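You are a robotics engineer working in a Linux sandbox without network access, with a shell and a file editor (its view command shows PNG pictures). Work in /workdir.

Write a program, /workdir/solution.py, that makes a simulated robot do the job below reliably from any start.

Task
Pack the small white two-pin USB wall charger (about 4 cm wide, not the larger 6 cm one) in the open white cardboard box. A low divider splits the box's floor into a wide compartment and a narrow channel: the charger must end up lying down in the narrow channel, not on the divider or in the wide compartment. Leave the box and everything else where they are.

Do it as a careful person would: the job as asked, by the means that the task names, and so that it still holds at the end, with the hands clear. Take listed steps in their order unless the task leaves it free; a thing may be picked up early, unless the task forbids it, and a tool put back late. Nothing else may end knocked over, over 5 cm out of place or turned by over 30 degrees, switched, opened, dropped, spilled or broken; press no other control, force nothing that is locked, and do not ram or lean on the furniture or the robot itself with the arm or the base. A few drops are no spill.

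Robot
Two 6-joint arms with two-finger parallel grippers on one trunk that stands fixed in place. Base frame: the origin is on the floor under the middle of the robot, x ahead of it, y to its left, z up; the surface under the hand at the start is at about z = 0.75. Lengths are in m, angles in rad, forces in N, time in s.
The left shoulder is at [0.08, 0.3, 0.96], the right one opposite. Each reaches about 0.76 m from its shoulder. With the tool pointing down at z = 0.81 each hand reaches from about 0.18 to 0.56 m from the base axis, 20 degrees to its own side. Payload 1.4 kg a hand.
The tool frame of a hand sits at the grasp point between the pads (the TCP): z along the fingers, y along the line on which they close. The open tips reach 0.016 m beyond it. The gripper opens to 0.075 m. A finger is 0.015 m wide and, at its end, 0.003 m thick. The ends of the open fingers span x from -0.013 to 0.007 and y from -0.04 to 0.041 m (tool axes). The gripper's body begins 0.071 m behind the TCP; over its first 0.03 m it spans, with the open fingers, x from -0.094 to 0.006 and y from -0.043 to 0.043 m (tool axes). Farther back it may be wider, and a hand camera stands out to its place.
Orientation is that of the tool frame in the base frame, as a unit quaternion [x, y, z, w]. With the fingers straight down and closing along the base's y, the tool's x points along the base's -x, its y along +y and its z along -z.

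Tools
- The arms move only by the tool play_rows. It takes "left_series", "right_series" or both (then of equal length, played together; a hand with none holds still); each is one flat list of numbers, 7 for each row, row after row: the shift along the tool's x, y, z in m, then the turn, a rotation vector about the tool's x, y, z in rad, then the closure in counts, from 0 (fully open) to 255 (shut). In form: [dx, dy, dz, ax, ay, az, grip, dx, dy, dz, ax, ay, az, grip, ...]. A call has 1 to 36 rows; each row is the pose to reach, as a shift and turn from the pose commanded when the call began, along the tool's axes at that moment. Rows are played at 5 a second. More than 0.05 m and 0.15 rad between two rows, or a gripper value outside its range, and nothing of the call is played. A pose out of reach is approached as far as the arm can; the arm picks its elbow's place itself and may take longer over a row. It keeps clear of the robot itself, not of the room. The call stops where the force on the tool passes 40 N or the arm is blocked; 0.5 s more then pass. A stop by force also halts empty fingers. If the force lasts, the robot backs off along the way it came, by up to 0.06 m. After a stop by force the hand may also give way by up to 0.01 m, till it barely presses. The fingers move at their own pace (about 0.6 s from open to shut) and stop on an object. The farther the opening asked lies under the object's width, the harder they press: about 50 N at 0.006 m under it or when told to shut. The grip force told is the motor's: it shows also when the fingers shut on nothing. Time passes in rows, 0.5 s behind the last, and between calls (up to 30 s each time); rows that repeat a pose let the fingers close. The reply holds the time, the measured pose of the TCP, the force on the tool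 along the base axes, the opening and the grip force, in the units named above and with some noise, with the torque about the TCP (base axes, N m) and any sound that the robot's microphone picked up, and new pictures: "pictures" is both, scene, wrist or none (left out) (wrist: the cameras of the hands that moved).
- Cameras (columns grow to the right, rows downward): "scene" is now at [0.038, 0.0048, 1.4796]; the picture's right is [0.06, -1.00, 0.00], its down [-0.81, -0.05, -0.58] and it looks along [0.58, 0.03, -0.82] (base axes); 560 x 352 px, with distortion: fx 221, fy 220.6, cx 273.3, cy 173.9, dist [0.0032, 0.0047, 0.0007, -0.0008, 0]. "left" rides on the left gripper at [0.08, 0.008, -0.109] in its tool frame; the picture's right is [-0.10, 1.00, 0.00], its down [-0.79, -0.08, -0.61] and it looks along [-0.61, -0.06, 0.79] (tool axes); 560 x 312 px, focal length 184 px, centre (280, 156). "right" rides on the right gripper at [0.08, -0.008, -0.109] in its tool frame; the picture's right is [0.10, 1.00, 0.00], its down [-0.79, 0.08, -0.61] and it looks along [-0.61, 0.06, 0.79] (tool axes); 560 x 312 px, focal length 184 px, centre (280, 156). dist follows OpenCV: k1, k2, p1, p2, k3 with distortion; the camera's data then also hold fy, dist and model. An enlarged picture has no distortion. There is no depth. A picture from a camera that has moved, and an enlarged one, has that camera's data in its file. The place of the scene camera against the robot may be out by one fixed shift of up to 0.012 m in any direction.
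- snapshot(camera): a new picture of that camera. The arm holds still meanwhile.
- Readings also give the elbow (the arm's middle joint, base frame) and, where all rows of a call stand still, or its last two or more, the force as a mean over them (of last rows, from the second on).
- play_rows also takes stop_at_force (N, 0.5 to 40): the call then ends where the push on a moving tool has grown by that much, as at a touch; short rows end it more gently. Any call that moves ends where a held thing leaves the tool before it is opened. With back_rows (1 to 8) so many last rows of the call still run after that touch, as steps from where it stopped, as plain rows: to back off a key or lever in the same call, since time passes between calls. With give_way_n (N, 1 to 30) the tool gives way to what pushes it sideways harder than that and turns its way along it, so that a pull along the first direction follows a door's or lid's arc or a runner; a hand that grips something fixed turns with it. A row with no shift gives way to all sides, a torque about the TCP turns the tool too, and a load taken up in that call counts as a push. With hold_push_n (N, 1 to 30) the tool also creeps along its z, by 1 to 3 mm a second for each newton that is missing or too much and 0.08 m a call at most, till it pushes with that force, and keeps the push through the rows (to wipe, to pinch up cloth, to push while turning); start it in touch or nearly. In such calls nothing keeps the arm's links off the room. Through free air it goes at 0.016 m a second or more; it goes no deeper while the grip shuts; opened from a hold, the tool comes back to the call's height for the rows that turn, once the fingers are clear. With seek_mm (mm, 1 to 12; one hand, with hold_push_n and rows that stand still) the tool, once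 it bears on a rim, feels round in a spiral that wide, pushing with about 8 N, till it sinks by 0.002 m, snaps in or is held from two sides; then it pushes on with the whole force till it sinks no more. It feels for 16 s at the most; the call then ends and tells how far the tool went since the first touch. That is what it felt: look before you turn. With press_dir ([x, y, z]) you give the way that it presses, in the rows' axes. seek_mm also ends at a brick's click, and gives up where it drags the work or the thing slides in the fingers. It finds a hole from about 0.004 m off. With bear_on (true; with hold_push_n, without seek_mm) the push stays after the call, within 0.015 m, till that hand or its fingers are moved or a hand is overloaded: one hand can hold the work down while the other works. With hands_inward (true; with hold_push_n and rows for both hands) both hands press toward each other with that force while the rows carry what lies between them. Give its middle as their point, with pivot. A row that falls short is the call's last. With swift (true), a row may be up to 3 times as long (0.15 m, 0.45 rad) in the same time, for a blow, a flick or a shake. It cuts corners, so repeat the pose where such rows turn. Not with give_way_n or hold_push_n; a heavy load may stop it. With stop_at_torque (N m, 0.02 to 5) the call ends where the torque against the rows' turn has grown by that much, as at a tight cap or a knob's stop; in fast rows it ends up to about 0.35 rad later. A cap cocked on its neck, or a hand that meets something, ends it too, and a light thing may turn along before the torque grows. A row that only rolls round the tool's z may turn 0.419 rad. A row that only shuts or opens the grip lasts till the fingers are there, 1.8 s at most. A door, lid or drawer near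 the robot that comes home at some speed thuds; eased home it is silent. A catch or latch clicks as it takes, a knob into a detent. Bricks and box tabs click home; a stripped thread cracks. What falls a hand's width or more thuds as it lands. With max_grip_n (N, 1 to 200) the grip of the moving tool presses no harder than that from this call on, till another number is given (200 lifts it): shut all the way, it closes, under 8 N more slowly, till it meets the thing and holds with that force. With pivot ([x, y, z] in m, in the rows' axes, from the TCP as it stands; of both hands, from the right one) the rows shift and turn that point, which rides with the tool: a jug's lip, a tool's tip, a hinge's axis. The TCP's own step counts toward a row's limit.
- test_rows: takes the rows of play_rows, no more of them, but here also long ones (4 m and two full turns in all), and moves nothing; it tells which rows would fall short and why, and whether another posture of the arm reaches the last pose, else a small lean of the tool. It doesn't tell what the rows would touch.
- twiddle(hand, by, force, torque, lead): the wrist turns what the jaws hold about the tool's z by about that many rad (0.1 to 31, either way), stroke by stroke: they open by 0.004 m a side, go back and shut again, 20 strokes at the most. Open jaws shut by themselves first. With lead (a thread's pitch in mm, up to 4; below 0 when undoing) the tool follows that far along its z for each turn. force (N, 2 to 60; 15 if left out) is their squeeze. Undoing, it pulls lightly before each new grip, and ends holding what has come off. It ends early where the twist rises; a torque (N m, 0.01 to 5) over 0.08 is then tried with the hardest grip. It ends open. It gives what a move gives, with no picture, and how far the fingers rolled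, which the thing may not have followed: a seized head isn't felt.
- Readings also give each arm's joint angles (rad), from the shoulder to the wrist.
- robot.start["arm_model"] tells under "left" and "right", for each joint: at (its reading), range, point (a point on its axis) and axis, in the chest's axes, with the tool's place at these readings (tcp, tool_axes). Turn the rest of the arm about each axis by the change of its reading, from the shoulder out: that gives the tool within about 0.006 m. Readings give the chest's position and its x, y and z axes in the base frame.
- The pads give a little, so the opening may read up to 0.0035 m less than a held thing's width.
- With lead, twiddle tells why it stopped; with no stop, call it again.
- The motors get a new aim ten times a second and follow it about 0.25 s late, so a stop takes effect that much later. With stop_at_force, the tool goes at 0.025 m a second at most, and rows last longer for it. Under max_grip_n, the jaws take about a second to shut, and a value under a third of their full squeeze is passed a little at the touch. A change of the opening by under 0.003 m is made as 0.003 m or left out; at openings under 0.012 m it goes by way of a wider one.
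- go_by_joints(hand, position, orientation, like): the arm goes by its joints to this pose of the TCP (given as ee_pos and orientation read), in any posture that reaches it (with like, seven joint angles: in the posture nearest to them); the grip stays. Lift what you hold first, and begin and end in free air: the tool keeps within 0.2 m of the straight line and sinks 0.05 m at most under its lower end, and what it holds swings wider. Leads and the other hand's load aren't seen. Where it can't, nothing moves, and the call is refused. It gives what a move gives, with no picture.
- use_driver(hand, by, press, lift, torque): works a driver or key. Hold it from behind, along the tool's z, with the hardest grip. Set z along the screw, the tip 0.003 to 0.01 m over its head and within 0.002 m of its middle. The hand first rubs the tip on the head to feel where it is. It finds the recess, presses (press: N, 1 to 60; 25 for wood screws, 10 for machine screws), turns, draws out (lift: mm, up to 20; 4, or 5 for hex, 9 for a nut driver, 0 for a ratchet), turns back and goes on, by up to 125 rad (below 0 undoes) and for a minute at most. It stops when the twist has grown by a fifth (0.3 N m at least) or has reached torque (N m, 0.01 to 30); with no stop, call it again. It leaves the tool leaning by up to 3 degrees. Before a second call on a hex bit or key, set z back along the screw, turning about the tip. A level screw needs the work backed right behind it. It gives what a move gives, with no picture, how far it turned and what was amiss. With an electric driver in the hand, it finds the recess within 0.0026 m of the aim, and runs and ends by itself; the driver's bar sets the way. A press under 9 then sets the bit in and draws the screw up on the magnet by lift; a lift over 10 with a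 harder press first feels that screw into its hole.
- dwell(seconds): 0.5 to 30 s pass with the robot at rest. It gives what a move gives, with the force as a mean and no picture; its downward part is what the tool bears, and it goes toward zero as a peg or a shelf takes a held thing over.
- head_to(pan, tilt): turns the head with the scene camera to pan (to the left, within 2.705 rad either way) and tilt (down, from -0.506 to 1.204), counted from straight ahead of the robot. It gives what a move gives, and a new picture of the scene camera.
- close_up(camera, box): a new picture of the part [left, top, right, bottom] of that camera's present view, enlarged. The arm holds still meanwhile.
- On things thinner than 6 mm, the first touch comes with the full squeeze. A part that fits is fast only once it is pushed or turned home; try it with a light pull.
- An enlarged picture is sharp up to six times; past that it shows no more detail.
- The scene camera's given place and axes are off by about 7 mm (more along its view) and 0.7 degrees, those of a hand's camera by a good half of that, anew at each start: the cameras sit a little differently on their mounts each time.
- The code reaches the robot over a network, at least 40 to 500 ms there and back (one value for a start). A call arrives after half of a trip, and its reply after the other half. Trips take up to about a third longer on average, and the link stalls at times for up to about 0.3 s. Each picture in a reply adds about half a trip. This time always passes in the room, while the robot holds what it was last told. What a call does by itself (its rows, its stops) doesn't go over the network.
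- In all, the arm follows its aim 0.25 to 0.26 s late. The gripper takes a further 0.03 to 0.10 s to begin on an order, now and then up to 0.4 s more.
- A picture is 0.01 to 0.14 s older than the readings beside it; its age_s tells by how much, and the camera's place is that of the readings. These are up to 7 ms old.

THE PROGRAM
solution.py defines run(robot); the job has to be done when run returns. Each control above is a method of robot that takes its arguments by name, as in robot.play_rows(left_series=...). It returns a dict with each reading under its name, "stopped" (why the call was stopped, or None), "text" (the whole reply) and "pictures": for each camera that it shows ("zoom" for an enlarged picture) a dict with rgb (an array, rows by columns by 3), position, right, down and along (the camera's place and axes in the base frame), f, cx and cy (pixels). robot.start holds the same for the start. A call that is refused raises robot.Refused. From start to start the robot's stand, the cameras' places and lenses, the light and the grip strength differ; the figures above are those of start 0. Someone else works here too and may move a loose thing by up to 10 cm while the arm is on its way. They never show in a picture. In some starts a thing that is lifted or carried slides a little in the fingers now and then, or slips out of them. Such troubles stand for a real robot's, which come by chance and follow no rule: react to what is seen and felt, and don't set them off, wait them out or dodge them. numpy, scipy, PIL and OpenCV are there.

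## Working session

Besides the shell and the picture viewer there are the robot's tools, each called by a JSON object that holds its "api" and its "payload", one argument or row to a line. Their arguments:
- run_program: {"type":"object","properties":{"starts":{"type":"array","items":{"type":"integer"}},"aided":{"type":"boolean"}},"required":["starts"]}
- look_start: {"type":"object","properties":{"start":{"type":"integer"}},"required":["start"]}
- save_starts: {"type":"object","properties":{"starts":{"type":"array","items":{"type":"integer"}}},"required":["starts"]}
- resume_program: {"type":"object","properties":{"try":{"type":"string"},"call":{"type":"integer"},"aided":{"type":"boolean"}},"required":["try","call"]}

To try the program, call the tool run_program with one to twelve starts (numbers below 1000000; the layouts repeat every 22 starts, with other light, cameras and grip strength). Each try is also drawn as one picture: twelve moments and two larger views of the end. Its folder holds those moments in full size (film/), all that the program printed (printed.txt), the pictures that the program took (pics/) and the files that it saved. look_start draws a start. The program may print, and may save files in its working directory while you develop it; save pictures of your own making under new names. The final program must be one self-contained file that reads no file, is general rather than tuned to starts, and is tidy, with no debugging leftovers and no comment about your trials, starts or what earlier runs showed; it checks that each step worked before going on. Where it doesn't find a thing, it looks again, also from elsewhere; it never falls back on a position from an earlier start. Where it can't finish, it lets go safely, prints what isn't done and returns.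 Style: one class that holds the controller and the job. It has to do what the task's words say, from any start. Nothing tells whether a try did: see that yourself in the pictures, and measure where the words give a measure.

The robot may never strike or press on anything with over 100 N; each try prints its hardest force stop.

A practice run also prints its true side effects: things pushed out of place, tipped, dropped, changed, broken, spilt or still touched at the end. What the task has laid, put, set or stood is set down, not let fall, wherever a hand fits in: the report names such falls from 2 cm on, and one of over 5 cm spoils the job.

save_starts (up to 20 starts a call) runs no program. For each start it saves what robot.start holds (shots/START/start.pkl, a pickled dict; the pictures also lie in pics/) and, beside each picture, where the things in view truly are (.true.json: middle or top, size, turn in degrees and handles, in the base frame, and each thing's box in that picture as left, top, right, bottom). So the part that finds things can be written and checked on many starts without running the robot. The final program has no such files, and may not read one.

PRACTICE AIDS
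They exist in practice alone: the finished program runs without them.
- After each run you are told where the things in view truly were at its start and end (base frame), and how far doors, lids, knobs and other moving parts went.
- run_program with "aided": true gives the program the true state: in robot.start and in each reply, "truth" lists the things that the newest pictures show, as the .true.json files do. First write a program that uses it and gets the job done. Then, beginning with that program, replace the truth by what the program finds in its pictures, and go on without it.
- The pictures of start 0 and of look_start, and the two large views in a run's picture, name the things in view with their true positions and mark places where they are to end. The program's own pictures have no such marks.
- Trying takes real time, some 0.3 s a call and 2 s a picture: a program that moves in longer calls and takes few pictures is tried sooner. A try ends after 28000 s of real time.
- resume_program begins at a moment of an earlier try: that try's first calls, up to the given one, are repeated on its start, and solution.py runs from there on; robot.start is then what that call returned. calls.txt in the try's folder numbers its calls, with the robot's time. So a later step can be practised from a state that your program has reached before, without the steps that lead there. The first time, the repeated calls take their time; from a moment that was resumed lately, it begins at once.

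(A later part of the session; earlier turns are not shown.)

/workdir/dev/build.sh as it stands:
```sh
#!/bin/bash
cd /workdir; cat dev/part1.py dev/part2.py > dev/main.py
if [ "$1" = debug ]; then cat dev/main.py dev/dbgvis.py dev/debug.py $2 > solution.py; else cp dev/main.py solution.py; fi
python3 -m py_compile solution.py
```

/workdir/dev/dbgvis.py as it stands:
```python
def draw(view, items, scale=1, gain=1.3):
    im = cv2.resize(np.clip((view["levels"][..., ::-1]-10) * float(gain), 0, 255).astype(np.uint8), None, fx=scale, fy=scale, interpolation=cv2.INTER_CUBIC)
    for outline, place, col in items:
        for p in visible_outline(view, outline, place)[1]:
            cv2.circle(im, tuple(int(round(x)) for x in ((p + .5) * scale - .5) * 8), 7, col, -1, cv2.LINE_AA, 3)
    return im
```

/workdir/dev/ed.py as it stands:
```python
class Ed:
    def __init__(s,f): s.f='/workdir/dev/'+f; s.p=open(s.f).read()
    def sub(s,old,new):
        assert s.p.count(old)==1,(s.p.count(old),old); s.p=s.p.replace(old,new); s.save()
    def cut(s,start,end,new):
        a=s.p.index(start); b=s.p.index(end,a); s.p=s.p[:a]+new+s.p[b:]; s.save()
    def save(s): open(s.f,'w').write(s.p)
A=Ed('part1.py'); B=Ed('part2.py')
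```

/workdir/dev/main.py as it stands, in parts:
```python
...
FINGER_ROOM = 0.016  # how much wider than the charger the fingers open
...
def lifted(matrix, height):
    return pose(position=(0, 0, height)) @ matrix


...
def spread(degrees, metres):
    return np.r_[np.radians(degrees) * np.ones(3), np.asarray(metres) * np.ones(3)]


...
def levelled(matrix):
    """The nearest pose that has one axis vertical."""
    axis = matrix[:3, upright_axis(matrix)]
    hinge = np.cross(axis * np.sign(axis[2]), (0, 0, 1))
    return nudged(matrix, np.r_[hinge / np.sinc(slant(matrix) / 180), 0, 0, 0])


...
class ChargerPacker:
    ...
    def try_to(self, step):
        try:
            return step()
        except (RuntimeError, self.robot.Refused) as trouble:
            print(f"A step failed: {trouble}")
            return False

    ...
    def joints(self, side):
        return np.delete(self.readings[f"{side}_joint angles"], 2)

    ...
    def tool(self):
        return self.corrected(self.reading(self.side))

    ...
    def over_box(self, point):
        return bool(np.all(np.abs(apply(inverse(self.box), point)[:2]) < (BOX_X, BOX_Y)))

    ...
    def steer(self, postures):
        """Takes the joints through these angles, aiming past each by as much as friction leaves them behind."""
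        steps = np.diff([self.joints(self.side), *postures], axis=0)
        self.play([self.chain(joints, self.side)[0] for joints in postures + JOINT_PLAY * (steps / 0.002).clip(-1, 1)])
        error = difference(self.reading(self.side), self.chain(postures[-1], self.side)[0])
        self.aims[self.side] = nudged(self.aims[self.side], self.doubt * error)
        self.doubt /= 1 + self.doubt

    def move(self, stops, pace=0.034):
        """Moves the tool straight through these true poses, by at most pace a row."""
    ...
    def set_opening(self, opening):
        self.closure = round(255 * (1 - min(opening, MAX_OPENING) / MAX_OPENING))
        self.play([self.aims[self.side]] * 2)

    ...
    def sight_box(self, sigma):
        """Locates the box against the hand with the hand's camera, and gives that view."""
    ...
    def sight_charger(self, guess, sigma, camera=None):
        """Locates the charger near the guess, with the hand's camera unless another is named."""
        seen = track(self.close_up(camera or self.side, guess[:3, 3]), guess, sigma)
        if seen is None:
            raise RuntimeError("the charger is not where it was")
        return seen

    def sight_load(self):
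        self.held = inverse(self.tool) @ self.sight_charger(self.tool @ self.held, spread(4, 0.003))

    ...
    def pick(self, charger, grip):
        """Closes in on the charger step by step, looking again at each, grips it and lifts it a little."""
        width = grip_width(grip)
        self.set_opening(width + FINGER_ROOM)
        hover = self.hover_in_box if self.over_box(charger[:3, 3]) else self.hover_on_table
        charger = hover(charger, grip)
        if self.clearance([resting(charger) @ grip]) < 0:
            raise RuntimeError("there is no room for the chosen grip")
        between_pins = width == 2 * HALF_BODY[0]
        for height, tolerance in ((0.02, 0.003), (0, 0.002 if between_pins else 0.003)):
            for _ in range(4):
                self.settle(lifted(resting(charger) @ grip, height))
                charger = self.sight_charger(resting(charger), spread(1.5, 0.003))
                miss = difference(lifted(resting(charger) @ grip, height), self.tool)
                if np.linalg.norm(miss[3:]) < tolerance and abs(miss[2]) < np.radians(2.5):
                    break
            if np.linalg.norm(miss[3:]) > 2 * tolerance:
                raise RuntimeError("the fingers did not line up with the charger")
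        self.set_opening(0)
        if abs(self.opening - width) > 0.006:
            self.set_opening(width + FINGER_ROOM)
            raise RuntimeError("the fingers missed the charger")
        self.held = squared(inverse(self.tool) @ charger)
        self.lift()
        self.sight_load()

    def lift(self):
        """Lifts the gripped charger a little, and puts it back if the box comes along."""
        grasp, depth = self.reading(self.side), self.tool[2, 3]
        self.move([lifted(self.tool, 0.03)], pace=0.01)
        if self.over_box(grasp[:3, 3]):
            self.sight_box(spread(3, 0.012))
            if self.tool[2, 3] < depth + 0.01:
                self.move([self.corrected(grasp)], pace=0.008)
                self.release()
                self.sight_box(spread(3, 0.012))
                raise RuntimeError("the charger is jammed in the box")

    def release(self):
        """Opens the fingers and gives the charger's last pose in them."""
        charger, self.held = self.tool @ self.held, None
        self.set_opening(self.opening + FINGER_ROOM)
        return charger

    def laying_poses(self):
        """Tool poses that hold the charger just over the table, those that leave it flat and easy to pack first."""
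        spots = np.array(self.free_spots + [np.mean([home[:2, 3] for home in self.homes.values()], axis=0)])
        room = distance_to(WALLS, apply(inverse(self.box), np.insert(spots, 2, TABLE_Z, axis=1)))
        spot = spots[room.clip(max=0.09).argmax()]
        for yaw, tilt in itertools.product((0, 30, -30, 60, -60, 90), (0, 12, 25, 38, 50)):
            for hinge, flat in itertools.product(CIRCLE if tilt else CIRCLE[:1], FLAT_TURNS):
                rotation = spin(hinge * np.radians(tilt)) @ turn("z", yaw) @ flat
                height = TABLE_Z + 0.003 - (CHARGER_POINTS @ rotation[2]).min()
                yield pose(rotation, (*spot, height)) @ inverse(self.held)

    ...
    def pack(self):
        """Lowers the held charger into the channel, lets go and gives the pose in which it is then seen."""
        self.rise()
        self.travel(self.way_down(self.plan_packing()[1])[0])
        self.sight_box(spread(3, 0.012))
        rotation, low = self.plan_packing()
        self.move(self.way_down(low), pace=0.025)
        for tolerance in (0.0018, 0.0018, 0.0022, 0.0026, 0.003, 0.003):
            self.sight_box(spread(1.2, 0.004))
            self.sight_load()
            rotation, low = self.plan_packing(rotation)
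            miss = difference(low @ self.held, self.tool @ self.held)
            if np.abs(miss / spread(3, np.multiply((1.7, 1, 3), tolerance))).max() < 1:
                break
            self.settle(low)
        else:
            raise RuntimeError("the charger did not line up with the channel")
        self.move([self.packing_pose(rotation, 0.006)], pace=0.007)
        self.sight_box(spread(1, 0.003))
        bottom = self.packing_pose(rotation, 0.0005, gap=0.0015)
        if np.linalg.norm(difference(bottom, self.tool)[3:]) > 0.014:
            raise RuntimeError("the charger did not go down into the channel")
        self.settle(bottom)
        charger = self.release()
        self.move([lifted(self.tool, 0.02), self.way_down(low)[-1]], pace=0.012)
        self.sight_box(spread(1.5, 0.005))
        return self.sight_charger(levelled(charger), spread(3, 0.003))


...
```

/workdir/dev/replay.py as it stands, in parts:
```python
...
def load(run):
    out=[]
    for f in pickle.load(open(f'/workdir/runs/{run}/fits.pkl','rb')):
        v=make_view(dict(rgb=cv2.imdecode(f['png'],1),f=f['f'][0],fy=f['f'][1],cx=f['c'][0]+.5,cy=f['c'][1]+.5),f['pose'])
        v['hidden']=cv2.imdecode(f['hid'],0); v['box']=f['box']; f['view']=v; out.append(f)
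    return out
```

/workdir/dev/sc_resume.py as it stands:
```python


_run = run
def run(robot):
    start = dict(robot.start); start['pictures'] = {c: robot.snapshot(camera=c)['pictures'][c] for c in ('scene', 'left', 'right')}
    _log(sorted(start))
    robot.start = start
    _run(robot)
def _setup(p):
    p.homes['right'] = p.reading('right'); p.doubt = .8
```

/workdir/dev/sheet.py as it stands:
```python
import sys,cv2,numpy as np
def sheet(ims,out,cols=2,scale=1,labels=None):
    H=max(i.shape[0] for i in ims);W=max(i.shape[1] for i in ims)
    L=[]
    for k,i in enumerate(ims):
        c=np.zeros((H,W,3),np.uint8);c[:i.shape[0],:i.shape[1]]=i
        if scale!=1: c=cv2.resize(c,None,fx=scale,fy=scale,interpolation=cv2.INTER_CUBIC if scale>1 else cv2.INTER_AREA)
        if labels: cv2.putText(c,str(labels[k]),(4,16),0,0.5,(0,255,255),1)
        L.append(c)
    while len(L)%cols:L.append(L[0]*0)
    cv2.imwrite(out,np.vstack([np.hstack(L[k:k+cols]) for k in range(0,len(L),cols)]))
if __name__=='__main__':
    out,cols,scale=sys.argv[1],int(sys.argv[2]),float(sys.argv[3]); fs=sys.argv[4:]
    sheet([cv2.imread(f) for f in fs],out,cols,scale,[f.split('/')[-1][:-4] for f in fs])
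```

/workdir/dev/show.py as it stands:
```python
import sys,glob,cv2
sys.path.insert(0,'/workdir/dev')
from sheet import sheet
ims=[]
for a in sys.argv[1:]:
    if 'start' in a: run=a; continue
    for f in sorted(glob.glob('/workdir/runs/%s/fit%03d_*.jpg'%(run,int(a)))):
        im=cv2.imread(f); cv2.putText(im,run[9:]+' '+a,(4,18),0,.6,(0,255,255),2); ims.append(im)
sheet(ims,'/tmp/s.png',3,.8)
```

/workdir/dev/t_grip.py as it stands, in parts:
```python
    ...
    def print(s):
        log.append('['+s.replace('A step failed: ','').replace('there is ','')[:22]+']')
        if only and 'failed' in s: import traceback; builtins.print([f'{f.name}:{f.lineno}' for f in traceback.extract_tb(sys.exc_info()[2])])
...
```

```bash
cd /workdir && cut -c1-190 runs/021_start42/dbg.txt | awk '!/fit/ || $2!=last {print} {last=$2}' > /tmp/l.txt; n=$(grep -n 'jammed' /tmp/l.txt | tail -1 | cut -d: -f1); sed -n "$((n-10)),$((n+75))p" /tmp/l.txt; python3 dev/show.py 021_start42 8 11 13 14 15
```

```text
    settled [-0.   0.1 -0.1][-0.  -0.9 -1.1]
  fit 66 cha 0.96 [-0.2 -0.7  0.1][ 0.1 -0.4 -0.2] inbox [ 10.6 114.7  15.4] [ -0.    0.7 168.7] TRUE [ -8.4 119.9  16.2] yaw 169 tilt 89 z[0.754, 0.778]
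t406.4 rows 2 [573.2  10.4 786.4] F [3.7, 1.2, 0.8] w 0.0414 54.6  
t408.1 rows 4 [566.3   6.1 798.8] F [0.2, 0.0, -4.2] w 0.0414 55.0  
    miss [-1.1  2.  -0.3][ -6.9  -4.3 -17.6]
  fit 67 box 0.94 [ 1.3 -0.   1. ][-0.3 -5.8  6.3] 
t410.5 rows 2 [572.4   9.5 790.1] F [-1.7, -0.7, 2.5] w 0.0414 54.9  
    miss [-0.1  0.1 -0.1][-0.8 -0.9  3.7]
t416.6 rows 2 [570.9   9.3 787.7] F [-3.0, -1.3, 1.0] w 0.051 0.0  
  fit 68 box 0.96 [-1.2 -0.  -1.1][ 2.5 -0.2 -5.7] 
!! pick RuntimeError('the charger is jammed in the box')
> stand_clear
> travel
t424.3 rows 24 [ 340.  -299.   901.5] F [0.4, -0.6, 2.5] w 0.0572 0.0  
    miss [0.2 0.1 0.4][ 0.9  1.3 -0.1]
t425.8 rows 2 [ 339.7 -299.2  900.5] F [1.0, -1.1, 1.1] w 0.075 0.0  
> find_box
  fit 69 box 0.94 [-0.  -0.1  2. ][-4.9 -0.1 -0.4] 
> find_charger
> travel
t448.9 rows 19 [557.6 -42.5 970.3] F [-8.4, -5.3, -2.9] w 0.075 0.1  
    miss [ 0.2 -0.5 -0. ][0.1 0.6 0.4]
  fit 73 box 0.97 [-0.1  1.1  0. ][-5.1  3.5 -5. ] 
< find_charger cpu 20.9
> choose_grip
> pick
t463.7 rows 2 [556.7 -41.8 971.2] F [-3.5, -2.8, -0.1] w 0.0581 0.0  
> travel
t466.5 rows 7 [565.2 -10.1 964.4] F [-10.7, -2.8, -1.1] w 0.0581 0.0  
    miss [-0.1 -0.2  0. ][ 0.3 -0.5 -0.3]
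  fit 75 box 1.00 [ 0.3 -1.3  0.1][ 5.6 -3.5  6.3] 
t470.2 rows 8 [567.1  -0.1 848. ] F [1.7, -0.5, 1.4] w 0.0581 0.0  
    miss [ 0.4 -0.3  0.1][0.1 0.2 2.5]
  fit 76 box 0.82 [-0.3  0.3  0.1][-4.2  2.3 -2.3] 
  fit 77 cha 0.92 [-1.6 -0.1  0.1][ 0.3 -0.9 -1.5] inbox [ 11.4 115.4  15.6] [  1.5   0.3 171.1] TRUE [ -8.4 120.5  15. ] yaw 171 tilt 90 z[0.754, 0.777]
t474.2 rows 4 [563.6   7.7 807.6] F [-4.8, -1.8, 1.4] w 0.0581 0.0  
    miss [0.1 0.1 0. ][-0.5  0.   0.8]
    settled [0.1 0.1 0. ][-0.5  0.   0.8]
  fit 78 cha 0.90 [-0.2  0.6 -0. ][-0.1  0.6 -0.6] inbox [ 11.3 116.2  14.7] [  0.3  -0.6 171. ] TRUE [ -8.4 120.5  15. ] yaw 171 tilt 90 z[0.754, 0.777]
t477.0 rows 2 [565.    8.4 791.8] F [-9.0, -4.1, 4.5] w 0.0581 0.1  
    miss [ 0.2 -0.3  0.2][1.  0.3 5.6]
t478.1 rows 1 [566.7   9.1 792.7] F [5.5, 0.7, 1.7] w 0.0579 0.0  
t479.3 rows 1 [566.7   9.1 792.4] F [4.9, 1.1, 0.2] w 0.0579 0.0  
t480.4 rows 1 [566.5   9.4 791.8] F [4.0, -0.9, 1.8] w 0.0579 0.1  
t481.5 rows 1 [566.5   9.4 791.9] F [3.9, 0.7, 1.3] w 0.0579 0.1  
t482.6 rows 1 [566.5   9.4 791.9] F [3.3, 0.2, 1.4] w 0.0579 0.0  
    settled [ 0.8 -1.4 -0.5][2.5 1.3 5.7]
  fit 79 cha 0.75 [-1.4  0.9 -0.4][0.6 1.8 0.4] inbox [ 11.8 118.   15.1] [  1.6  -0.6 170.5] TRUE [ -8.4 120.5  15. ] yaw 171 tilt 90 z[0.754, 0.777]
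t484.8 rows 1 [566.5   9.3 791.9] F [5.4, 0.9, 0.7] w 0.0581 0.2  
t485.9 rows 1 [566.5   9.5 791.9] F [4.9, -0.5, 1.0] w 0.0579 0.1  
t487.0 rows 1 [566.5   9.3 791.7] F [4.7, 0.7, 0.6] w 0.0579 0.1  
t488.1 rows 1 [566.5   9.4 791.6] F [4.5, 0.1, 2.4] w 0.0579 0.2  
t489.3 rows 1 [567.    9.1 791.3] F [4.3, 0.8, 0.9] w 0.0579 0.1  
    settled [ 1.  -2.2 -1.1][2.9 1.3 4.8]
  fit 80 cha 0.85 [-0.1  0.1 -0.1][0.1 0.3 0.7] inbox [ 11.5 116.1  15.6] [  0.2  -0.1 170.8] TRUE [ -8.4 120.5  15. ] yaw 171 tilt 90 z[0.754, 0.777]
t491.5 rows 1 [566.7   8.8 791.2] F [5.0, 2.1, 0.2] w 0.0581 0.0  
t492.7 rows 1 [566.    8.3 790.3] F [2.2, -0.6, 0.9] w 0.0581 0.0  
t493.8 rows 1 [565.9   8.2 790.1] F [2.1, 0.0, -0.4] w 0.0581 0.0  
t494.9 rows 1 [565.8   8.1 790.1] F [2.4, -0.2, -0.3] w 0.0581 0.1  
t496.0 rows 1 [565.9   8.2 789.8] F [-0.5, -1.0, 0.3] w 0.0581 0.0  
    settled [ 0.8 -2.4 -1.2][1.8 0.5 2.6]
  fit 81 cha 0.98 [-0.1  0.1  0. ][-0.3  0.2 -0.3] inbox [ 11.1 115.9  15.3] [  0.1  -0.1 170.8] TRUE [ -8.4 120.5  15. ] yaw 171 tilt 90 z[0.754, 0.777]
t498.2 rows 1 [566.    8.3 789.9] F [6.8, 1.9, -0.9] w 0.0581 0.0  
t499.5 rows 1 [565.8   8.1 789.3] F [-5.0, -2.6, 0.8] w 0.0581 0.2  
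t500.6 rows 1 [566.    8.2 789.6] F [3.9, 0.1, 0.3] w 0.0581 0.1  
t501.7 rows 1 [565.9   8.1 789.5] F [3.9, 0.6, -0.2] w 0.0581 0.2  
t502.8 rows 1 [566.    8.1 789.3] F [5.3, 0.1, 0.3] w 0.0581 0.0  
    settled [ 0.9 -2.7 -1.7][2.2 0.2 2.5]
  fit 82 cha 0.98 [-0.  -0.1 -0.1][0.1 0.1 0.2] inbox [ 11.2 116.   15.5] [  0.    0.1 170.7] TRUE [ -8.4 120.5  15. ] yaw 171 tilt 90 z[0.754, 0.777]
t505.9 rows 2 [566.3   7.7 789.5] F [0.3, -1.1, 1.2] w 0.0416 56.2  
t507.7 rows 4 [559.5   3.9 799.5] F [10.3, 3.1, -4.5] w 0.0416 54.5  
!! move RuntimeError('the arm stopped (short of its goal)')
!! pick RuntimeError('the arm stopped (short of its goal)')
> travel
t510.5 rows 7 [553.2 -18.2 972.4] F [-9.3, -2.6, -7.9] w 0.0416 55.3  
    miss [0.7 0.  0.1][-5.  -2.1  3.5]
> find_box
  fit 83 box 0.16 [-0.1 -0.   0.5][11.9 20.6 11.7] 
  fit 84 box 0.21 [-0.1  0.4  0.5][31.  -6.5 27.9] 
  fit 85 box 0.15 [ 0.   0.  -0.6][12.   5.9 11.9] 
!! find_box RuntimeError('the box was not found')
> travel
t526.5 rows 2 [552.6 -39.7 972.1] F [14.7, 5.2, -1.9] w 0.0414 54.4  
    miss [-0.  -0.  -0.4][-0.4 -1.5 -0.4]
> find_box
  fit 86 box 0.13 [-0.   0.1  0.3][14.8 13.7 13. ] 
```

View /tmp/s.png

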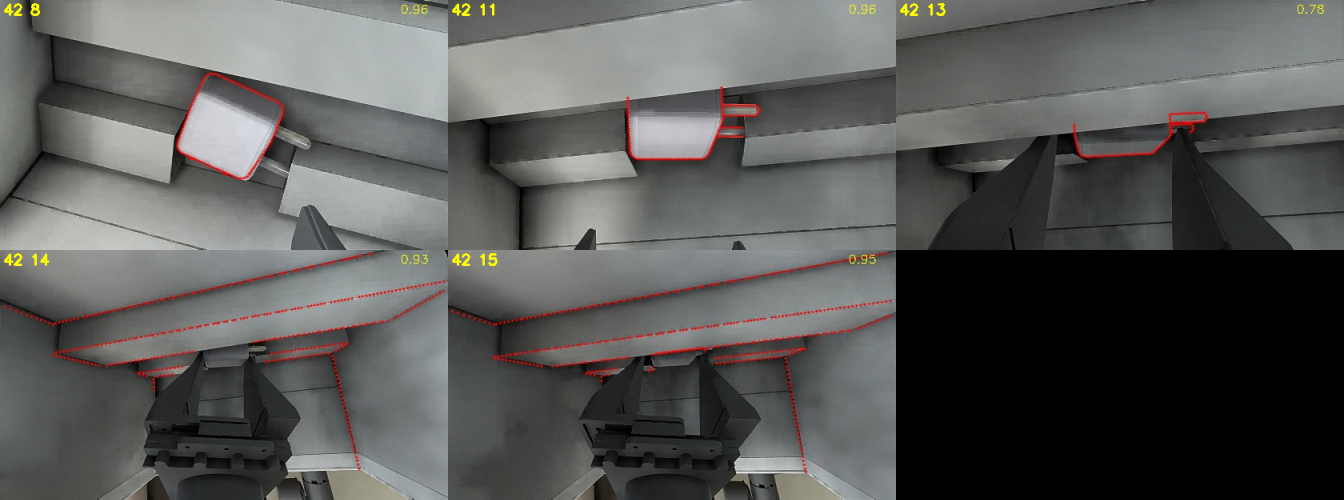

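```bash
cd /workdir && python3 - <<'EOF'
exec(open('/workdir/dev/ed.py').read())
B.cut('''        self.lift()
''','    def release(self)','''        self.lift()

    def comes_free(self):
        """Raises the hand a little. True if the charger has come up and the box has not."""
        depth = self.tool[2, 3]
        self.move([lifted(self.tool, 0.03)], pace=0.01)
        if self.over_box(self.tool[:3, 3]):
            self.sight_box(spread(3, 0.012))
        return self.tool[2, 3] > depth + 0.01

    def lift(self):
        """Lifts the gripped charger, or lets go of it again where it was if it does not come free."""
        grasp, estimates = self.joints(self.side), (self.skew, self.sag, self.box)
        if not self.try_to(self.comes_free):
            self.skew, self.sag, self.box = estimates
            if self.held is not None:
                self.try_to(lambda: self.steer([grasp]))
                self.release()
            raise RuntimeError("the charger did not come up")
        self.sight_load()

''')
B.cut('    def release(self)','    def laying_poses','''    def release(self):
        self.held = None
        self.set_opening(self.opening + FINGER_ROOM)

''')
B.sub('''        charger = self.release()
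''','''        charger = levelled(self.tool @ self.held)
        self.release()
''')
B.sub("return self.sight_charger(levelled(charger), spread(3, 0.003))","return self.sight_charger(charger, spread(3, 0.003))")
EOF
dev/build.sh debug dev/sc_resume.py
```

```text
(no output)
```

{"api": "resume_program", "payload": {
  "try": "018_start42",
  "call": 29,
  "aided": true
}}

```text
start 42: the program ran to its end; ended at 698 s after 337 calls; force stops 0; side effects: small charger was dropped, not set down; small USB charger was let fall 9 cm into its place; picture: runs/022_start42/film.png
truly, at the start (base frame, m): small USB charger middle [0.331, 0.0, 0.761], turned -90.0 degrees; narrow box compartment top [0.567, -0.001, 0.753], turned -93.0 degrees; white box middle [0.562, -0.1, 0.825], turned -93.0 degrees; thick USB cable middle [0.67, 0.116, 0.759]; battery charger cord middle [0.771, 0.152, 0.761]
truly, at the end (base frame, m): small USB charger middle [0.585, 0.015, 0.765], turned 75.0 degrees; narrow box compartment top [0.584, 0.002, 0.753], turned -96.0 degrees; white box middle [0.574, -0.097, 0.825], turned -96.0 degrees; thick USB cable middle [0.67, 0.116, 0.759]; battery charger cord middle [0.771, 0.152, 0.761]
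A step failed: the charger did not come up
A step failed: the charger did not come up
A step failed: the charger did not come up
A step failed: the charger did not come up
A step failed: the arm stopped (short of its goal)
A step failed: the charger did not come up
A step failed: the fingers did not line up with the charger
A step failed: the charger did not come up
A step failed: the arm stopped (short of its goal)
A step failed: the charger did not come up
Not done: the charger was not seen lying in the narrow channel.
```

```bash
cd /workdir && dev/build.sh debug && tail -3 solution.py
```

```text
        if '_setup' in globals(): _setup(_P[0])
        _P[0].run()
    finally: pickle.dump(_FITS, open('fits.pkl', 'wb')); pickle.dump(_J, open('joints.pkl', 'wb'))
```

{"api": "run_program", "payload": {
  "starts": [120,121,122,123,124,125,126,127,128,129,130,131]
}}

```text
start 120: the program ran to its end; ended at 81 s after 42 calls; force stops 0; side effects: none; picture: runs/023_start120/film.png
truly, at the start (base frame, m): small USB charger middle [0.331, 0.05, 0.761], turned -90.0 degrees; narrow box compartment top [0.567, 0.049, 0.753], turned -93.0 degrees; white box middle [0.562, -0.05, 0.825], turned -93.0 degrees; thick USB cable middle [0.67, 0.166, 0.759]; battery charger plug middle [0.739, 0.149, 0.755], turned 100.0 degrees; battery charger cord middle [0.771, 0.202, 0.761]; cotton bud sachet middle [0.783, -0.181, 0.762], turned -34.0 degrees; battery charger middle [0.793, 0.119, 0.765], turned 178.0 degrees
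truly, at the end (base frame, m): small USB charger middle [0.563, 0.048, 0.765], turned -92.0 degrees; narrow box compartment top [0.567, 0.048, 0.753], turned -93.0 degrees; thick USB cable middle [0.67, 0.166, 0.759]; white box middle [0.562, -0.051, 0.825], turned -93.0 degrees; battery charger cord middle [0.771, 0.202, 0.761]; battery charger middle [0.793, 0.119, 0.765], turned 178.0 degrees
The charger lies in the narrow channel.

start 121: the program ran to its end; ended at 82 s after 46 calls; force stops 0; side effects: none; picture: runs/023_start121/film.png
truly, at the start (base frame, m): small USB charger middle [0.331, 0.0, 0.761], turned -90.0 degrees; narrow box compartment top [0.567, -0.001, 0.753], turned -93.0 degrees; white box middle [0.562, -0.1, 0.825], turned -93.0 degrees; thick USB cable middle [0.67, 0.116, 0.759]; cotton bud sachet middle [0.783, -0.231, 0.762], turned -34.0 degrees; battery charger cord middle [0.771, 0.152, 0.761]
truly, at the end (base frame, m): small USB charger middle [0.562, -0.001, 0.765], turned -92.0 degrees; narrow box compartment top [0.567, -0.001, 0.753], turned -93.0 degrees; white box middle [0.562, -0.101, 0.825], turned -93.0 degrees; thick USB cable middle [0.67, 0.116, 0.759]; battery charger plug middle [0.739, 0.099, 0.755], turned 100.0 degrees; battery charger cord middle [0.771, 0.152, 0.761]
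The charger lies in the narrow channel.

start 122: the program ran to its end; ended at 63 s after 46 calls; force stops 0; side effects: none; picture: runs/023_start122/film.png
truly, at the start (base frame, m): small USB charger middle [0.331, -0.05, 0.761], turned -90.0 degrees; narrow box compartment top [0.567, -0.051, 0.753], turned -93.0 degrees; white box middle [0.562, -0.15, 0.825], turned -93.0 degrees; thick USB cable middle [0.67, 0.066, 0.759]; battery charger cord middle [0.771, 0.102, 0.761]
truly, at the end (base frame, m): small USB charger middle [0.564, -0.05, 0.765], turned -93.0 degrees; narrow box compartment top [0.567, -0.051, 0.753], turned -93.0 degrees; white box middle [0.563, -0.15, 0.825], turned -93.0 degrees; thick USB cable middle [0.67, 0.066, 0.759]; battery charger cord middle [0.771, 0.102, 0.761]; battery charger plug middle [0.739, 0.049, 0.755], turned 100.0 degrees
The charger lies in the narrow channel.

start 123: the program ran to its end; ended at 66 s after 42 calls; force stops 0; side effects: none; picture: runs/023_start123/film.png
truly, at the start (base frame, m): small USB charger middle [0.331, 0.05, 0.761], turned -90.0 degrees; narrow box compartment top [0.567, 0.049, 0.753], turned -93.0 degrees; white box middle [0.562, -0.05, 0.825], turned -93.0 degrees; thick USB cable middle [0.67, 0.166, 0.759]; battery charger plug middle [0.739, 0.149, 0.755], turned 100.0 degrees; battery charger cord middle [0.771, 0.202, 0.761]; battery charger middle [0.793, 0.119, 0.765], turned 178.0 degrees
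truly, at the end (base frame, m): small USB charger middle [0.563, 0.051, 0.765], turned -92.0 degrees; narrow box compartment top [0.567, 0.049, 0.753], turned -93.0 degrees; thick USB cable middle [0.67, 0.166, 0.759]; white box middle [0.563, -0.05, 0.825], turned -93.0 degrees; battery charger plug middle [0.739, 0.149, 0.755], turned 100.0 degrees; battery charger cord middle [0.771, 0.202, 0.761]; battery charger middle [0.793, 0.119, 0.765], turned 178.0 degrees
The charger lies in the narrow channel.

start 124: the program ran to its end; ended at 69 s after 44 calls; force stops 0; side effects: none; picture: runs/023_start124/film.png
truly, at the start (base frame, m): small USB charger middle [0.331, 0.0, 0.761], turned -90.0 degrees; narrow box compartment top [0.567, -0.001, 0.753], turned -93.0 degrees; white box middle [0.562, -0.1, 0.825], turned -93.0 degrees; thick USB cable middle [0.67, 0.116, 0.759]; cotton bud sachet middle [0.783, -0.231, 0.762], turned -34.0 degrees; battery charger plug middle [0.739, 0.099, 0.755], turned 100.0 degrees; battery charger cord middle [0.771, 0.152, 0.761]
truly, at the end (base frame, m): small USB charger middle [0.564, 0.001, 0.765], turned -93.0 degrees; narrow box compartment top [0.567, -0.001, 0.753], turned -93.0 degrees; white box middle [0.562, -0.1, 0.825], turned -93.0 degrees; thick USB cable middle [0.67, 0.116, 0.759]; battery charger plug middle [0.739, 0.099, 0.755], turned 100.0 degrees; battery charger cord middle [0.771, 0.152, 0.761]
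The charger lies in the narrow channel.

start 125: the program ran to its end; ended at 75 s after 41 calls; force stops 0; side effects: none; picture: runs/023_start125/film.png
truly, at the start (base frame, m): small USB charger middle [0.331, 0.05, 0.761], turned -90.0 degrees; narrow box compartment top [0.567, 0.049, 0.753], turned -93.0 degrees; white box middle [0.562, -0.05, 0.825], turned -93.0 degrees; thick USB cable middle [0.67, 0.166, 0.759]; battery charger plug middle [0.739, 0.149, 0.755], turned 100.0 degrees; battery charger cord middle [0.771, 0.202, 0.761]; cotton bud sachet middle [0.783, -0.181, 0.762], turned -34.0 degrees
truly, at the end (base frame, m): small USB charger middle [0.561, 0.05, 0.765], turned -92.0 degrees; narrow box compartment top [0.567, 0.049, 0.753], turned -93.0 degrees; thick USB cable middle [0.67, 0.166, 0.759]; white box middle [0.563, -0.05, 0.825], turned -93.0 degrees; battery charger plug middle [0.739, 0.149, 0.755], turned 100.0 degrees; battery charger cord middle [0.771, 0.202, 0.761]
The charger lies in the narrow channel.

start 126: the program ran to its end; ended at 69 s after 48 calls; force stops 0; side effects: none; picture: runs/023_start126/film.png
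truly, at the start (base frame, m): small USB charger middle [0.331, 0.0, 0.761], turned -90.0 degrees; narrow box compartment top [0.567, -0.001, 0.753], turned -93.0 degrees; white box middle [0.562, -0.1, 0.825], turned -93.0 degrees; thick USB cable middle [0.67, 0.116, 0.759]; cotton bud sachet middle [0.783, -0.231, 0.762], turned -34.0 degrees; battery charger cord middle [0.771, 0.152, 0.761]
truly, at the end (base frame, m): small USB charger middle [0.562, -0.001, 0.765], turned -91.0 degrees; narrow box compartment top [0.567, -0.001, 0.753], turned -93.0 degrees; white box middle [0.562, -0.1, 0.825], turned -93.0 degrees; thick USB cable middle [0.67, 0.116, 0.759]; battery charger plug middle [0.739, 0.099, 0.755], turned 100.0 degrees; battery charger cord middle [0.771, 0.152, 0.761]
The charger lies in the narrow channel.

start 127: the program ran to its end; ended at 68 s after 44 calls; force stops 0; side effects: none; picture: runs/023_start127/film.png
truly, at the start (base frame, m): small USB charger middle [0.331, 0.05, 0.761], turned -90.0 degrees; narrow box compartment top [0.567, 0.049, 0.753], turned -93.0 degrees; white box middle [0.562, -0.05, 0.825], turned -93.0 degrees; thick USB cable middle [0.67, 0.166, 0.759]; battery charger plug middle [0.739, 0.149, 0.755], turned 100.0 degrees; battery charger cord middle [0.771, 0.202, 0.761]; cotton bud sachet middle [0.783, -0.181, 0.762], turned -34.0 degrees
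truly, at the end (base frame, m): small USB charger middle [0.562, 0.049, 0.765], turned -90.0 degrees; narrow box compartment top [0.567, 0.049, 0.753], turned -93.0 degrees; thick USB cable middle [0.67, 0.166, 0.759]; white box middle [0.562, -0.05, 0.825], turned -93.0 degrees; battery charger plug middle [0.739, 0.149, 0.755], turned 100.0 degrees; battery charger cord middle [0.771, 0.202, 0.761]
The charger lies in the narrow channel.

start 128: the program ran to its end; ended at 66 s after 45 calls; force stops 0; side effects: none; picture: runs/023_start128/film.png
truly, at the start (base frame, m): small USB charger middle [0.331, 0.0, 0.761], turned -90.0 degrees; narrow box compartment top [0.567, -0.001, 0.753], turned -93.0 degrees; white box middle [0.562, -0.1, 0.825], turned -93.0 degrees; thick USB cable middle [0.67, 0.116, 0.759]; cotton bud sachet middle [0.783, -0.231, 0.762], turned -34.0 degrees; battery charger cord middle [0.771, 0.152, 0.761]
truly, at the end (base frame, m): small USB charger middle [0.564, -0.002, 0.765], turned -92.0 degrees; narrow box compartment top [0.567, -0.002, 0.753], turned -93.0 degrees; white box middle [0.562, -0.101, 0.825], turned -93.0 degrees; thick USB cable middle [0.67, 0.116, 0.759]; battery charger plug middle [0.739, 0.099, 0.755], turned 100.0 degrees; battery charger cord middle [0.771, 0.152, 0.761]
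The charger lies in the narrow channel.

start 129: the program ran to its end; ended at 57 s after 43 calls; force stops 0; side effects: none; picture: runs/023_start129/film.png
truly, at the start (base frame, m): small USB charger middle [0.331, 0.0, 0.761], turned -90.0 degrees; narrow box compartment top [0.567, -0.001, 0.753], turned -93.0 degrees; white box middle [0.562, -0.1, 0.825], turned -93.0 degrees; thick USB cable middle [0.67, 0.116, 0.759]; cotton bud sachet middle [0.783, -0.231, 0.762], turned -34.0 degrees; battery charger cord middle [0.771, 0.152, 0.761]
truly, at the end (base frame, m): small USB charger middle [0.563, -0.001, 0.765], turned -92.0 degrees; narrow box compartment top [0.567, -0.001, 0.753], turned -93.0 degrees; white box middle [0.562, -0.101, 0.825], turned -93.0 degrees; thick USB cable middle [0.67, 0.116, 0.759]; battery charger plug middle [0.739, 0.099, 0.755], turned 100.0 degrees; battery charger cord middle [0.771, 0.152, 0.761]
The charger lies in the narrow channel.

start 130: the program ran to its end; ended at 91 s after 62 calls; force stops 0; side effects: none; picture: runs/023_start130/film.png
truly, at the start (base frame, m): small USB charger middle [0.331, 0.0, 0.761], turned -90.0 degrees; narrow box compartment top [0.567, -0.001, 0.753], turned -93.0 degrees; white box middle [0.562, -0.1, 0.825], turned -93.0 degrees; thick USB cable middle [0.67, 0.116, 0.759]; cotton bud sachet middle [0.783, -0.231, 0.762], turned -34.0 degrees; battery charger plug middle [0.739, 0.099, 0.755], turned 100.0 degrees; battery charger cord middle [0.771, 0.152, 0.761]
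truly, at the end (base frame, m): small USB charger middle [0.561, 0.001, 0.765], turned -92.0 degrees; narrow box compartment top [0.567, -0.001, 0.753], turned -93.0 degrees; white box middle [0.562, -0.1, 0.825], turned -93.0 degrees; thick USB cable middle [0.67, 0.116, 0.759]; battery charger plug middle [0.739, 0.099, 0.755], turned 100.0 degrees; battery charger cord middle [0.771, 0.152, 0.761]
A step failed: something is in the hand's way
The charger lies in the narrow channel.

start 131: the program ran to its end; ended at 63 s after 51 calls; force stops 0; side effects: none; picture: runs/023_start131/film.png
truly, at the start (base frame, m): small USB charger middle [0.331, 0.0, 0.761], turned -90.0 degrees; narrow box compartment top [0.567, -0.001, 0.753], turned -93.0 degrees; white box middle [0.562, -0.1, 0.825], turned -93.0 degrees; thick USB cable middle [0.67, 0.116, 0.759]; battery charger plug middle [0.739, 0.099, 0.755], turned 100.0 degrees; battery charger cord middle [0.771, 0.152, 0.761]
truly, at the end (base frame, m): small USB charger middle [0.564, -0.001, 0.765], turned -92.0 degrees; narrow box compartment top [0.567, -0.001, 0.753], turned -93.0 degrees; white box middle [0.562, -0.1, 0.825], turned -93.0 degrees; thick USB cable middle [0.67, 0.116, 0.759]; battery charger plug middle [0.739, 0.099, 0.755], turned 100.0 degrees; battery charger cord middle [0.771, 0.152, 0.761]
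The charger lies in the narrow channel.
```

```bash
cd /workdir && cp dev/part1.py keep/part1_023.py; cp dev/part2.py keep/part2_023.py; cut -c1-170 runs/023_start130/dbg.txt | sed -n 1,75p; python3 dev/show.py 023_start130 5 6 7 8 9 10
```

```text
  fit 1 la 0.99 [-0.1  0.   0.1][ 0.4  2.3 -2.6] 
  fit 2 la 1.00 [-0.  -0.  -0.1][1.9 3.1 3.2] 
> stand_clear
> find_box
  fit 3 box 0.96 [-0.2 -0.8  0.4][-6.8  0.2  8. ] 
  fit 3 box 0.72 [-0.1  0.4  0.1][-5.2  0.9  5.6] 
> find_charger
< find_charger cpu 4.7
> choose_grip
> pick
t12.0 rows 2 [ 398.1 -303.3  885. ] F [0.3, 0.2, -0.8] w 0.058 0.0  
> travel
t17.4 rows 20 [345.9   8.6 834.6] F [1.0, 1.4, 2.0] w 0.058 0.1  
    miss [ 0.3 -0.4 -0. ][2.1 2.6 2. ]
  fit 5 cha 0.85 [ 3.  -1.4  1.5][-11.5   3.3   4.5] inbox [-239.2   93.1   18.8] [  -3.     1.4 -176.6]
  fit 5 cha 0.83 [ 3.4 -1.2  1.6][-11.5   3.4   4.4] inbox [-239.2   93.1   18.8] [  -3.4    1.2 -176.4]
t20.2 rows 3 [336.3   2.  801. ] F [0.7, 1.7, 2.0] w 0.058 0.1  
    miss [-0.4  0.2 -0.1][-0.1 -1.4 -1.6]
t21.1 rows 1 [335.2   2.3 802.4] F [0.7, 0.6, -1.1] w 0.058 0.0  
t22.1 rows 1 [334.9   2.9 801.4] F [0.5, 0.0, 1.4] w 0.058 0.0  
    settled [-0.5  0.3  0.2][-1.5 -0.5 -1.2]
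  fit 6 cha 0.98 [ 0.5 -0.3  0.1][ 0.2 -0.7 -0.3] inbox [-227.3   89.6   11.2] [  -0.5    0.3 -176.4]
  fit 6 cha 0.98 [ 0.6 -0.3  0.1][ 0.2 -0.7 -0.3] inbox [-227.3   89.6   11.2] [  -0.6    0.3 -176.4]
t24.6 rows 2 [335.4   0.3 782.1] F [-2.9, -0.4, 3.6] w 0.058 0.1  
    miss [-0.4  0.5  0. ][-1.2 -2.4 -0.2]
t25.6 rows 1 [337.4   2.  782.1] F [2.5, 0.4, -3.3] w 0.058 0.0  
    settled [-0.  -0.4 -0.4][ 0.8 -0.7 -0.2]
  fit 7 cha 0.95 [0.3 0.  0.2][0.7 0.5 0. ] inbox [-226.7   90.1   11.3] [  -0.3   -0.  -176.3]
  fit 7 cha 0.95 [0.4 0.1 0.2][ 0.6  0.6 -0. ] inbox [-226.7   90.2   11.2] [  -0.4   -0.1 -176.2]
t28.7 rows 2 [336.4   2.4 782.1] F [0.0, 0.9, 0.6] w 0.0411 55.0  
t30.4 rows 4 [336.    0.3 811.2] F [0.1, 0.5, -4.0] w 0.0411 54.9  
    miss [-0.3  0.3 -0.1][-0.4 -2.1 -0.9]
  fit 8 cha 0.97 [0.5 0.2 0.2][-0.1  0.5  0. ] inbox [-227.9   88.4   40.4] [  -0.5   -0.1 -176.6]
  fit 8 cha 0.97 [0.5 0.3 0.3][-0.1  0.6  0. ] inbox [-227.9   88.4   40.3] [  -0.6   -0.2 -176.5]
> pack
> travel
t33.9 rows 6 [316.9   7.1 964.9] F [-0.5, -0.7, -2.9] w 0.0411 54.7  
    miss [-0.4  0.1  0.4][-0.6 -0.9 -2.6]
> travel
t37.1 rows 9 [566.5 -44.  963.1] F [11.0, 2.2, 2.1] w 0.041 54.4  
    miss [-0.2  0.5  0.2][ 2.   1.7 -4.4]
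  fit 9 box 0.93 [ 0.3 -1.9  0.7][11.6 -1.9  5.4] 
t40.2 rows 7 [571.4 -16.3 864.1] F [-3.1, -2.6, -0.2] w 0.041 54.1  
    miss [-0.3  0.5 -0.3][-1.4 -2.5 -4.4]
  fit 10 box 0.91 [-0.4  1.3  0.4][-3.8  0.1 -4.5] 
  fit 11 cha 0.89 [-3.8 -0.3 -0.1][ 0.1 -0.2 -2.1] inbox [ 7.1 84.2 90.9] [  3.6   4.7 179.5]
  fit 11 cha 0.91 [-14.7   1.1   1.3][-0.1  1.1 -5.4] inbox [ 6.8 85.4 87.6] [  14.5    3.7 -178.4]
t43.9 rows 4 [574.    1.6 824.8] F [0.7, 0.5, 1.8] w 0.041 54.7  
    miss [ 0.2 -0.8  0.1][1.6 0.4 4.9]
t44.9 rows 1 [566.9  -1.7 809.1] F [-3.4, -0.9, -1.0] w 0.041 54.1  
t45.9 rows 1 [568.3  -0.6 812.7] F [2.9, -0.1, -1.9] w 0.041 54.5  
!! settle RuntimeError("something is in the hand's way")
!! pack RuntimeError("something is in the hand's way")
> travel
t48.3 rows 6 [563.1 -49.6 964.4] F [-2.1, 0.2, -2.5] w 0.041 54.1  
    miss [-0.   0.2 -0.3][-1.8  0.9 -3.3]
> find_box
  fit 12 box 0.94 [ 0.  -0.4 -0.1][10.3  2.3  1.1] 
  fit 12 box 0.65 [ 0.1 -0.4 -0.1][10.8  2.5  0.5] 
  fit 13 cha 0.89 [-0.1 -0.1 -0.3][ 0.1 -0.3  0.1] inbox [ -9.5  48.4 191.8] [  0.    6.4 179.5]
  fit 13 cha 0.89 [-0.1 -0.1 -0.3][ 0.1 -0.4  0.1] inbox [ -9.5  48.4 191.8] [  0.    6.4 179.5]
> pack
> travel
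t53.7 rows 2 [566.5 -68.7 966.8] F [-10.9, -1.8, -2.3] w 0.041 54.2  
    miss [ 0.1  0.1 -0.1][-0.8  0.4 -0.9]
> travel
t55.3 rows 2 [577.2 -44.6 968.1] F [-1.4, -0.8, 0.6] w 0.041 53.7  
    miss [-0.1 -0.2 -0.1][0.1 1.3 0.4]
  fit 14 box 0.97 [-0.1 -0.5  0.2][-6.4 -3.6  3.1] 
t58.5 rows 7 [569.4 -14.  863.8] F [-7.5, -2.3, -1.1] w 0.041 53.9  
    miss [-0.5  0.5 -0. ][-3.2  0.2 -3.4]
  fit 15 box 0.93 [-0.1  0.2 -0.3][-3.4 -0.1 -1.9] 
  fit 16 cha 0.88 [ 0.  -0.9  0.4][-0.2  0.2 -0.4] inbox [ 5.  88.  89.8] [   0.2    4.1 -179.4]
  fit 16 cha 0.84 [-0.3 -0.   2. ][-1.   3.3 -1.6] inbox [ 4.1 91.  88.6] [   0.5    3.2 -177.7]
t62.2 rows 4 [571.1   0.8 823.1] F [-12.6, -6.1, -0.7] w 0.041 54.3  
```

View /tmp/s.png

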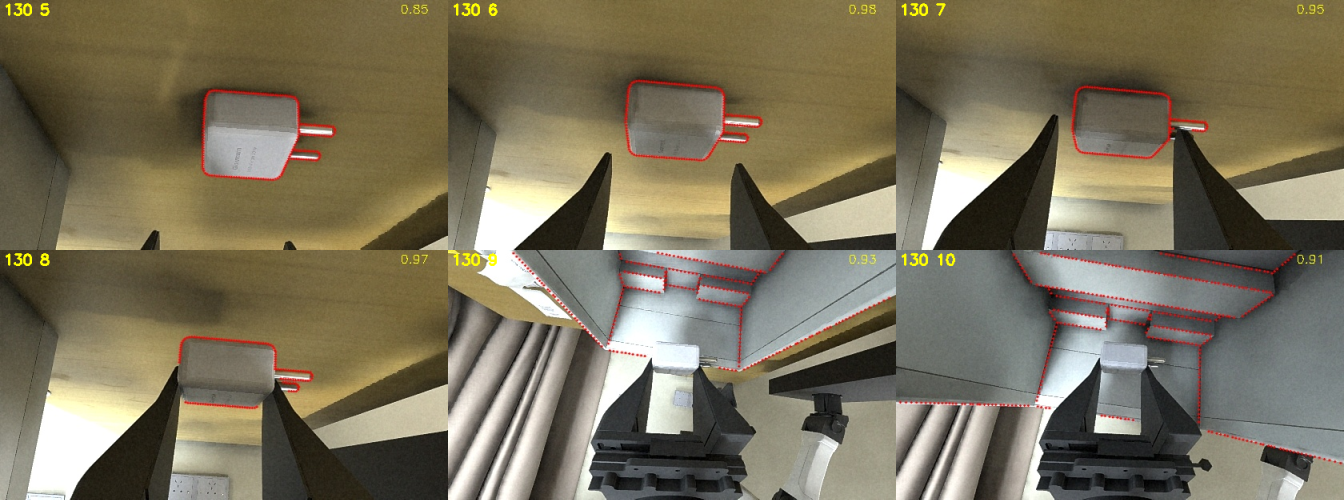

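```bash
cd /workdir && python3 - <<'EOF'
import pickle,glob,numpy as np
np.set_printoptions(precision=0,suppress=True,linewidth=200)
J=pickle.load(open('runs/023_start130/joints.pkl','rb'))
for j in J:
    if j['want'] is not None and 36<j['t']<75: print(j['t'],j['n'],'step',j['want'][1]*1e3,'moved',(j['after']-j['before'])*1e3,'err',(j['after']-j['want'][0])*1e3)
E=[]
for f in glob.glob('runs/023*/joints.pkl')+glob.glob('runs/017*/joints.pkl')+glob.glob('runs/014*/joints.pkl'):
    for j in pickle.load(open(f,'rb')):
        if j['want'] is not None and j['n']==1 and abs(j['want'][1][1])<1e-6: E.append((j['after']-j['want'][0])*1e3)
E=np.array(E); print(len(E),E.mean(0),E.std(0)); print(np.sort(E[:,1]))
EOF
```

```text
37.1 9 step [  -9.   64. -119.   55.   -2.   -8.] moved [ -377.   849. -1304.   551.   -96.  -352.] err [  1.  40. -58.  28.  -1.  -0.]
40.2 7 step [  3.  13.   0. -12.   0.   4.] moved [  41.   62.  273. -335.    3.   43.] err [-3. -1. 13. -2.  1.  0.]
43.9 4 step [  2.  31. -11. -21. -18.   8.] moved [   7.   98.   -9. -104.  -71.   30.] err [ -1. -12.   7.  -7.   0.  -3.]
44.9 1 step [  0.   0.  18. -15.   1.   8.] moved [  0.   4.  50. -27.   2.   9.] err [ -0.   4.  32. -12.   1.   1.]
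45.9 1 step [  1.   0. -37.  17.  -1.  -2.] moved [ 0. -4. -8.  6. -2. -2.] err [ -1.  -4.  29. -11.  -1.   0.]
48.3 6 step [ -5.  -0. -36.  36.  -1.  -6.] moved [ -75. -249. -124.  352.   -4.  -96.] err [  3. -17.  44. -31.   2.   8.]
53.7 2 step [-12.   3. -12.  17.  -5. -14.] moved [-38.   3. -18.  46. -19. -45.] err [  2.  -6.  15. -10.   1.   4.]
55.3 2 step [ 12.  18. -30.  -7.   8.   8.] moved [ 42.  51. -83. -37.  28.  31.] err [ 4. -1.  2. -6.  4.  3.]
58.5 7 step [  3.  13.   0. -12.   0.   4.] moved [  50.  101.  204. -251.   -3.   65.] err [ 2. -2. 11.  1.  4.  2.]
62.2 4 step [  5.  27.  -9. -19.  -1.   9.] moved [ 21.  87.   0. -95.  -2.  34.] err [-0. -9. 11. -5. -1. -2.]
63.2 1 step [ -1.   0.  10. -15.   2.   8.] moved [-3.  0.  2. -7.  2.  6.] err [-2.  0. -8.  8.  0. -2.]
64.2 1 step [ 3.  0.  6. -6.  0. -1.] moved [ 3. -2.  0.  7.  0. -2.] err [-0. -2. -6. 13. -0. -1.]
67.9 4 step [  2.  18. -12.   1.   8.  -2.] moved [  9.  67. -44.   0.  28.  -5.] err [ 1.  0. -7.  5. -2.  2.]
69.9 1 step [ -7.   0.  17.  -3.   7. -11.] moved [ -5.   5.   9.  -5.   3. -11.] err [ 2.  5. -8. -2. -4.  0.]
70.9 1 step [-1.  0. -1. 11.  1. -2.] moved [  2.   2. -21.  28.   5.   0.] err [  3.   2. -20.  17.   4.   2.]
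71.9 1 step [ -3.   0.  15. -13.  -4.  -3.] moved [-2.  0.  0. -3. -3.  0.] err [  1.   0. -15.  10.   1.   3.]
72.9 1 step [-1.  0. 14. -8.  1. -2.] moved [2. 0. 0. 0. 0. 0.] err [  3.   0. -14.   8.  -1.   2.]
74.0 1 step [-2.  0. 15. -9. -2. -4.] moved [-2.  0.  8. -4.  0.  0.] err [ 0.  0. -7.  5.  2.  4.]
304 [ 0. -0.  1.  1.  1.  0.] [2. 2. 9. 8. 3. 3.]
[-14. -12. -11.  -7.  -7.  -5.  -4.  -4.  -4.  -4.  -4.  -4.  -3.  -3.  -3.  -3.  -3.  -3.  -2.  -2.  -2.  -2.  -2.  -2.  -2.  -2.  -2.  -2.  -2.  -2.  -2.  -2.  -2.  -2.  -2.  -2.  -2.  -2.  -2.
  -2.  -2.  -2.  -2.  -2.  -2.  -2.  -2.  -2.  -2.  -2.  -2.  -2.  -2.  -2.  -2.  -2.  -2.  -2.  -1.  -1.  -1.  -1.  -1.  -1.  -1.  -1.  -1.  -1.  -1.  -1.  -1.  -0.  -0.  -0.  -0.  -0.   0.   0.
   0.   0.   0.   0.   0.   0.   0.   0.   0.   0.   0.   0.   0.   0.   0.   0.   0.   0.   0.   0.   0.   0.   0.   0.   0.   0.   0.   0.   0.   0.   0.   0.   0.   0.   0.   0.   0.   0.   0.
   0.   0.   0.   0.   0.   0.   0.   0.   0.   0.   0.   0.   0.   0.   0.   0.   0.   0.   0.   0.   0.   0.   0.   0.   0.   0.   0.   0.   0.   0.   0.   0.   0.   0.   0.   0.   0.   0.   0.
   0.   0.   0.   0.   0.   0.   0.   0.   0.   0.   0.   0.   0.   0.   0.   0.   0.   0.   0.   0.   0.   0.   0.   0.   0.   0.   0.   0.   0.   0.   0.   0.   0.   0.   0.   0.   0.   0.   0.
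   0.   0.   0.   0.   0.   0.   0.   0.   0.   0.   0.   0.   0.   0.   0.   0.   0.   0.   0.   0.   0.   0.   0.   0.   0.   0.   0.   0.   0.   0.   0.   0.   0.   0.   0.   1.   1.   1.   1.
   1.   1.   1.   1.   1.   1.   1.   2.   2.   2.   2.   2.   2.   2.   2.   2.   2.   2.   2.   2.   2.   2.   2.   2.   2.   2.   2.   2.   2.   2.   2.   2.   2.   2.   2.   2.   2.   2.   2.
   2.   2.   2.   2.   2.   2.   2.   2.   3.   3.   3.   3.   3.   3.   3.   4.   4.   4.   4.   4.   4.   4.   4.   5.   5.   5.   5.   5.   7.   7.   7.]
```

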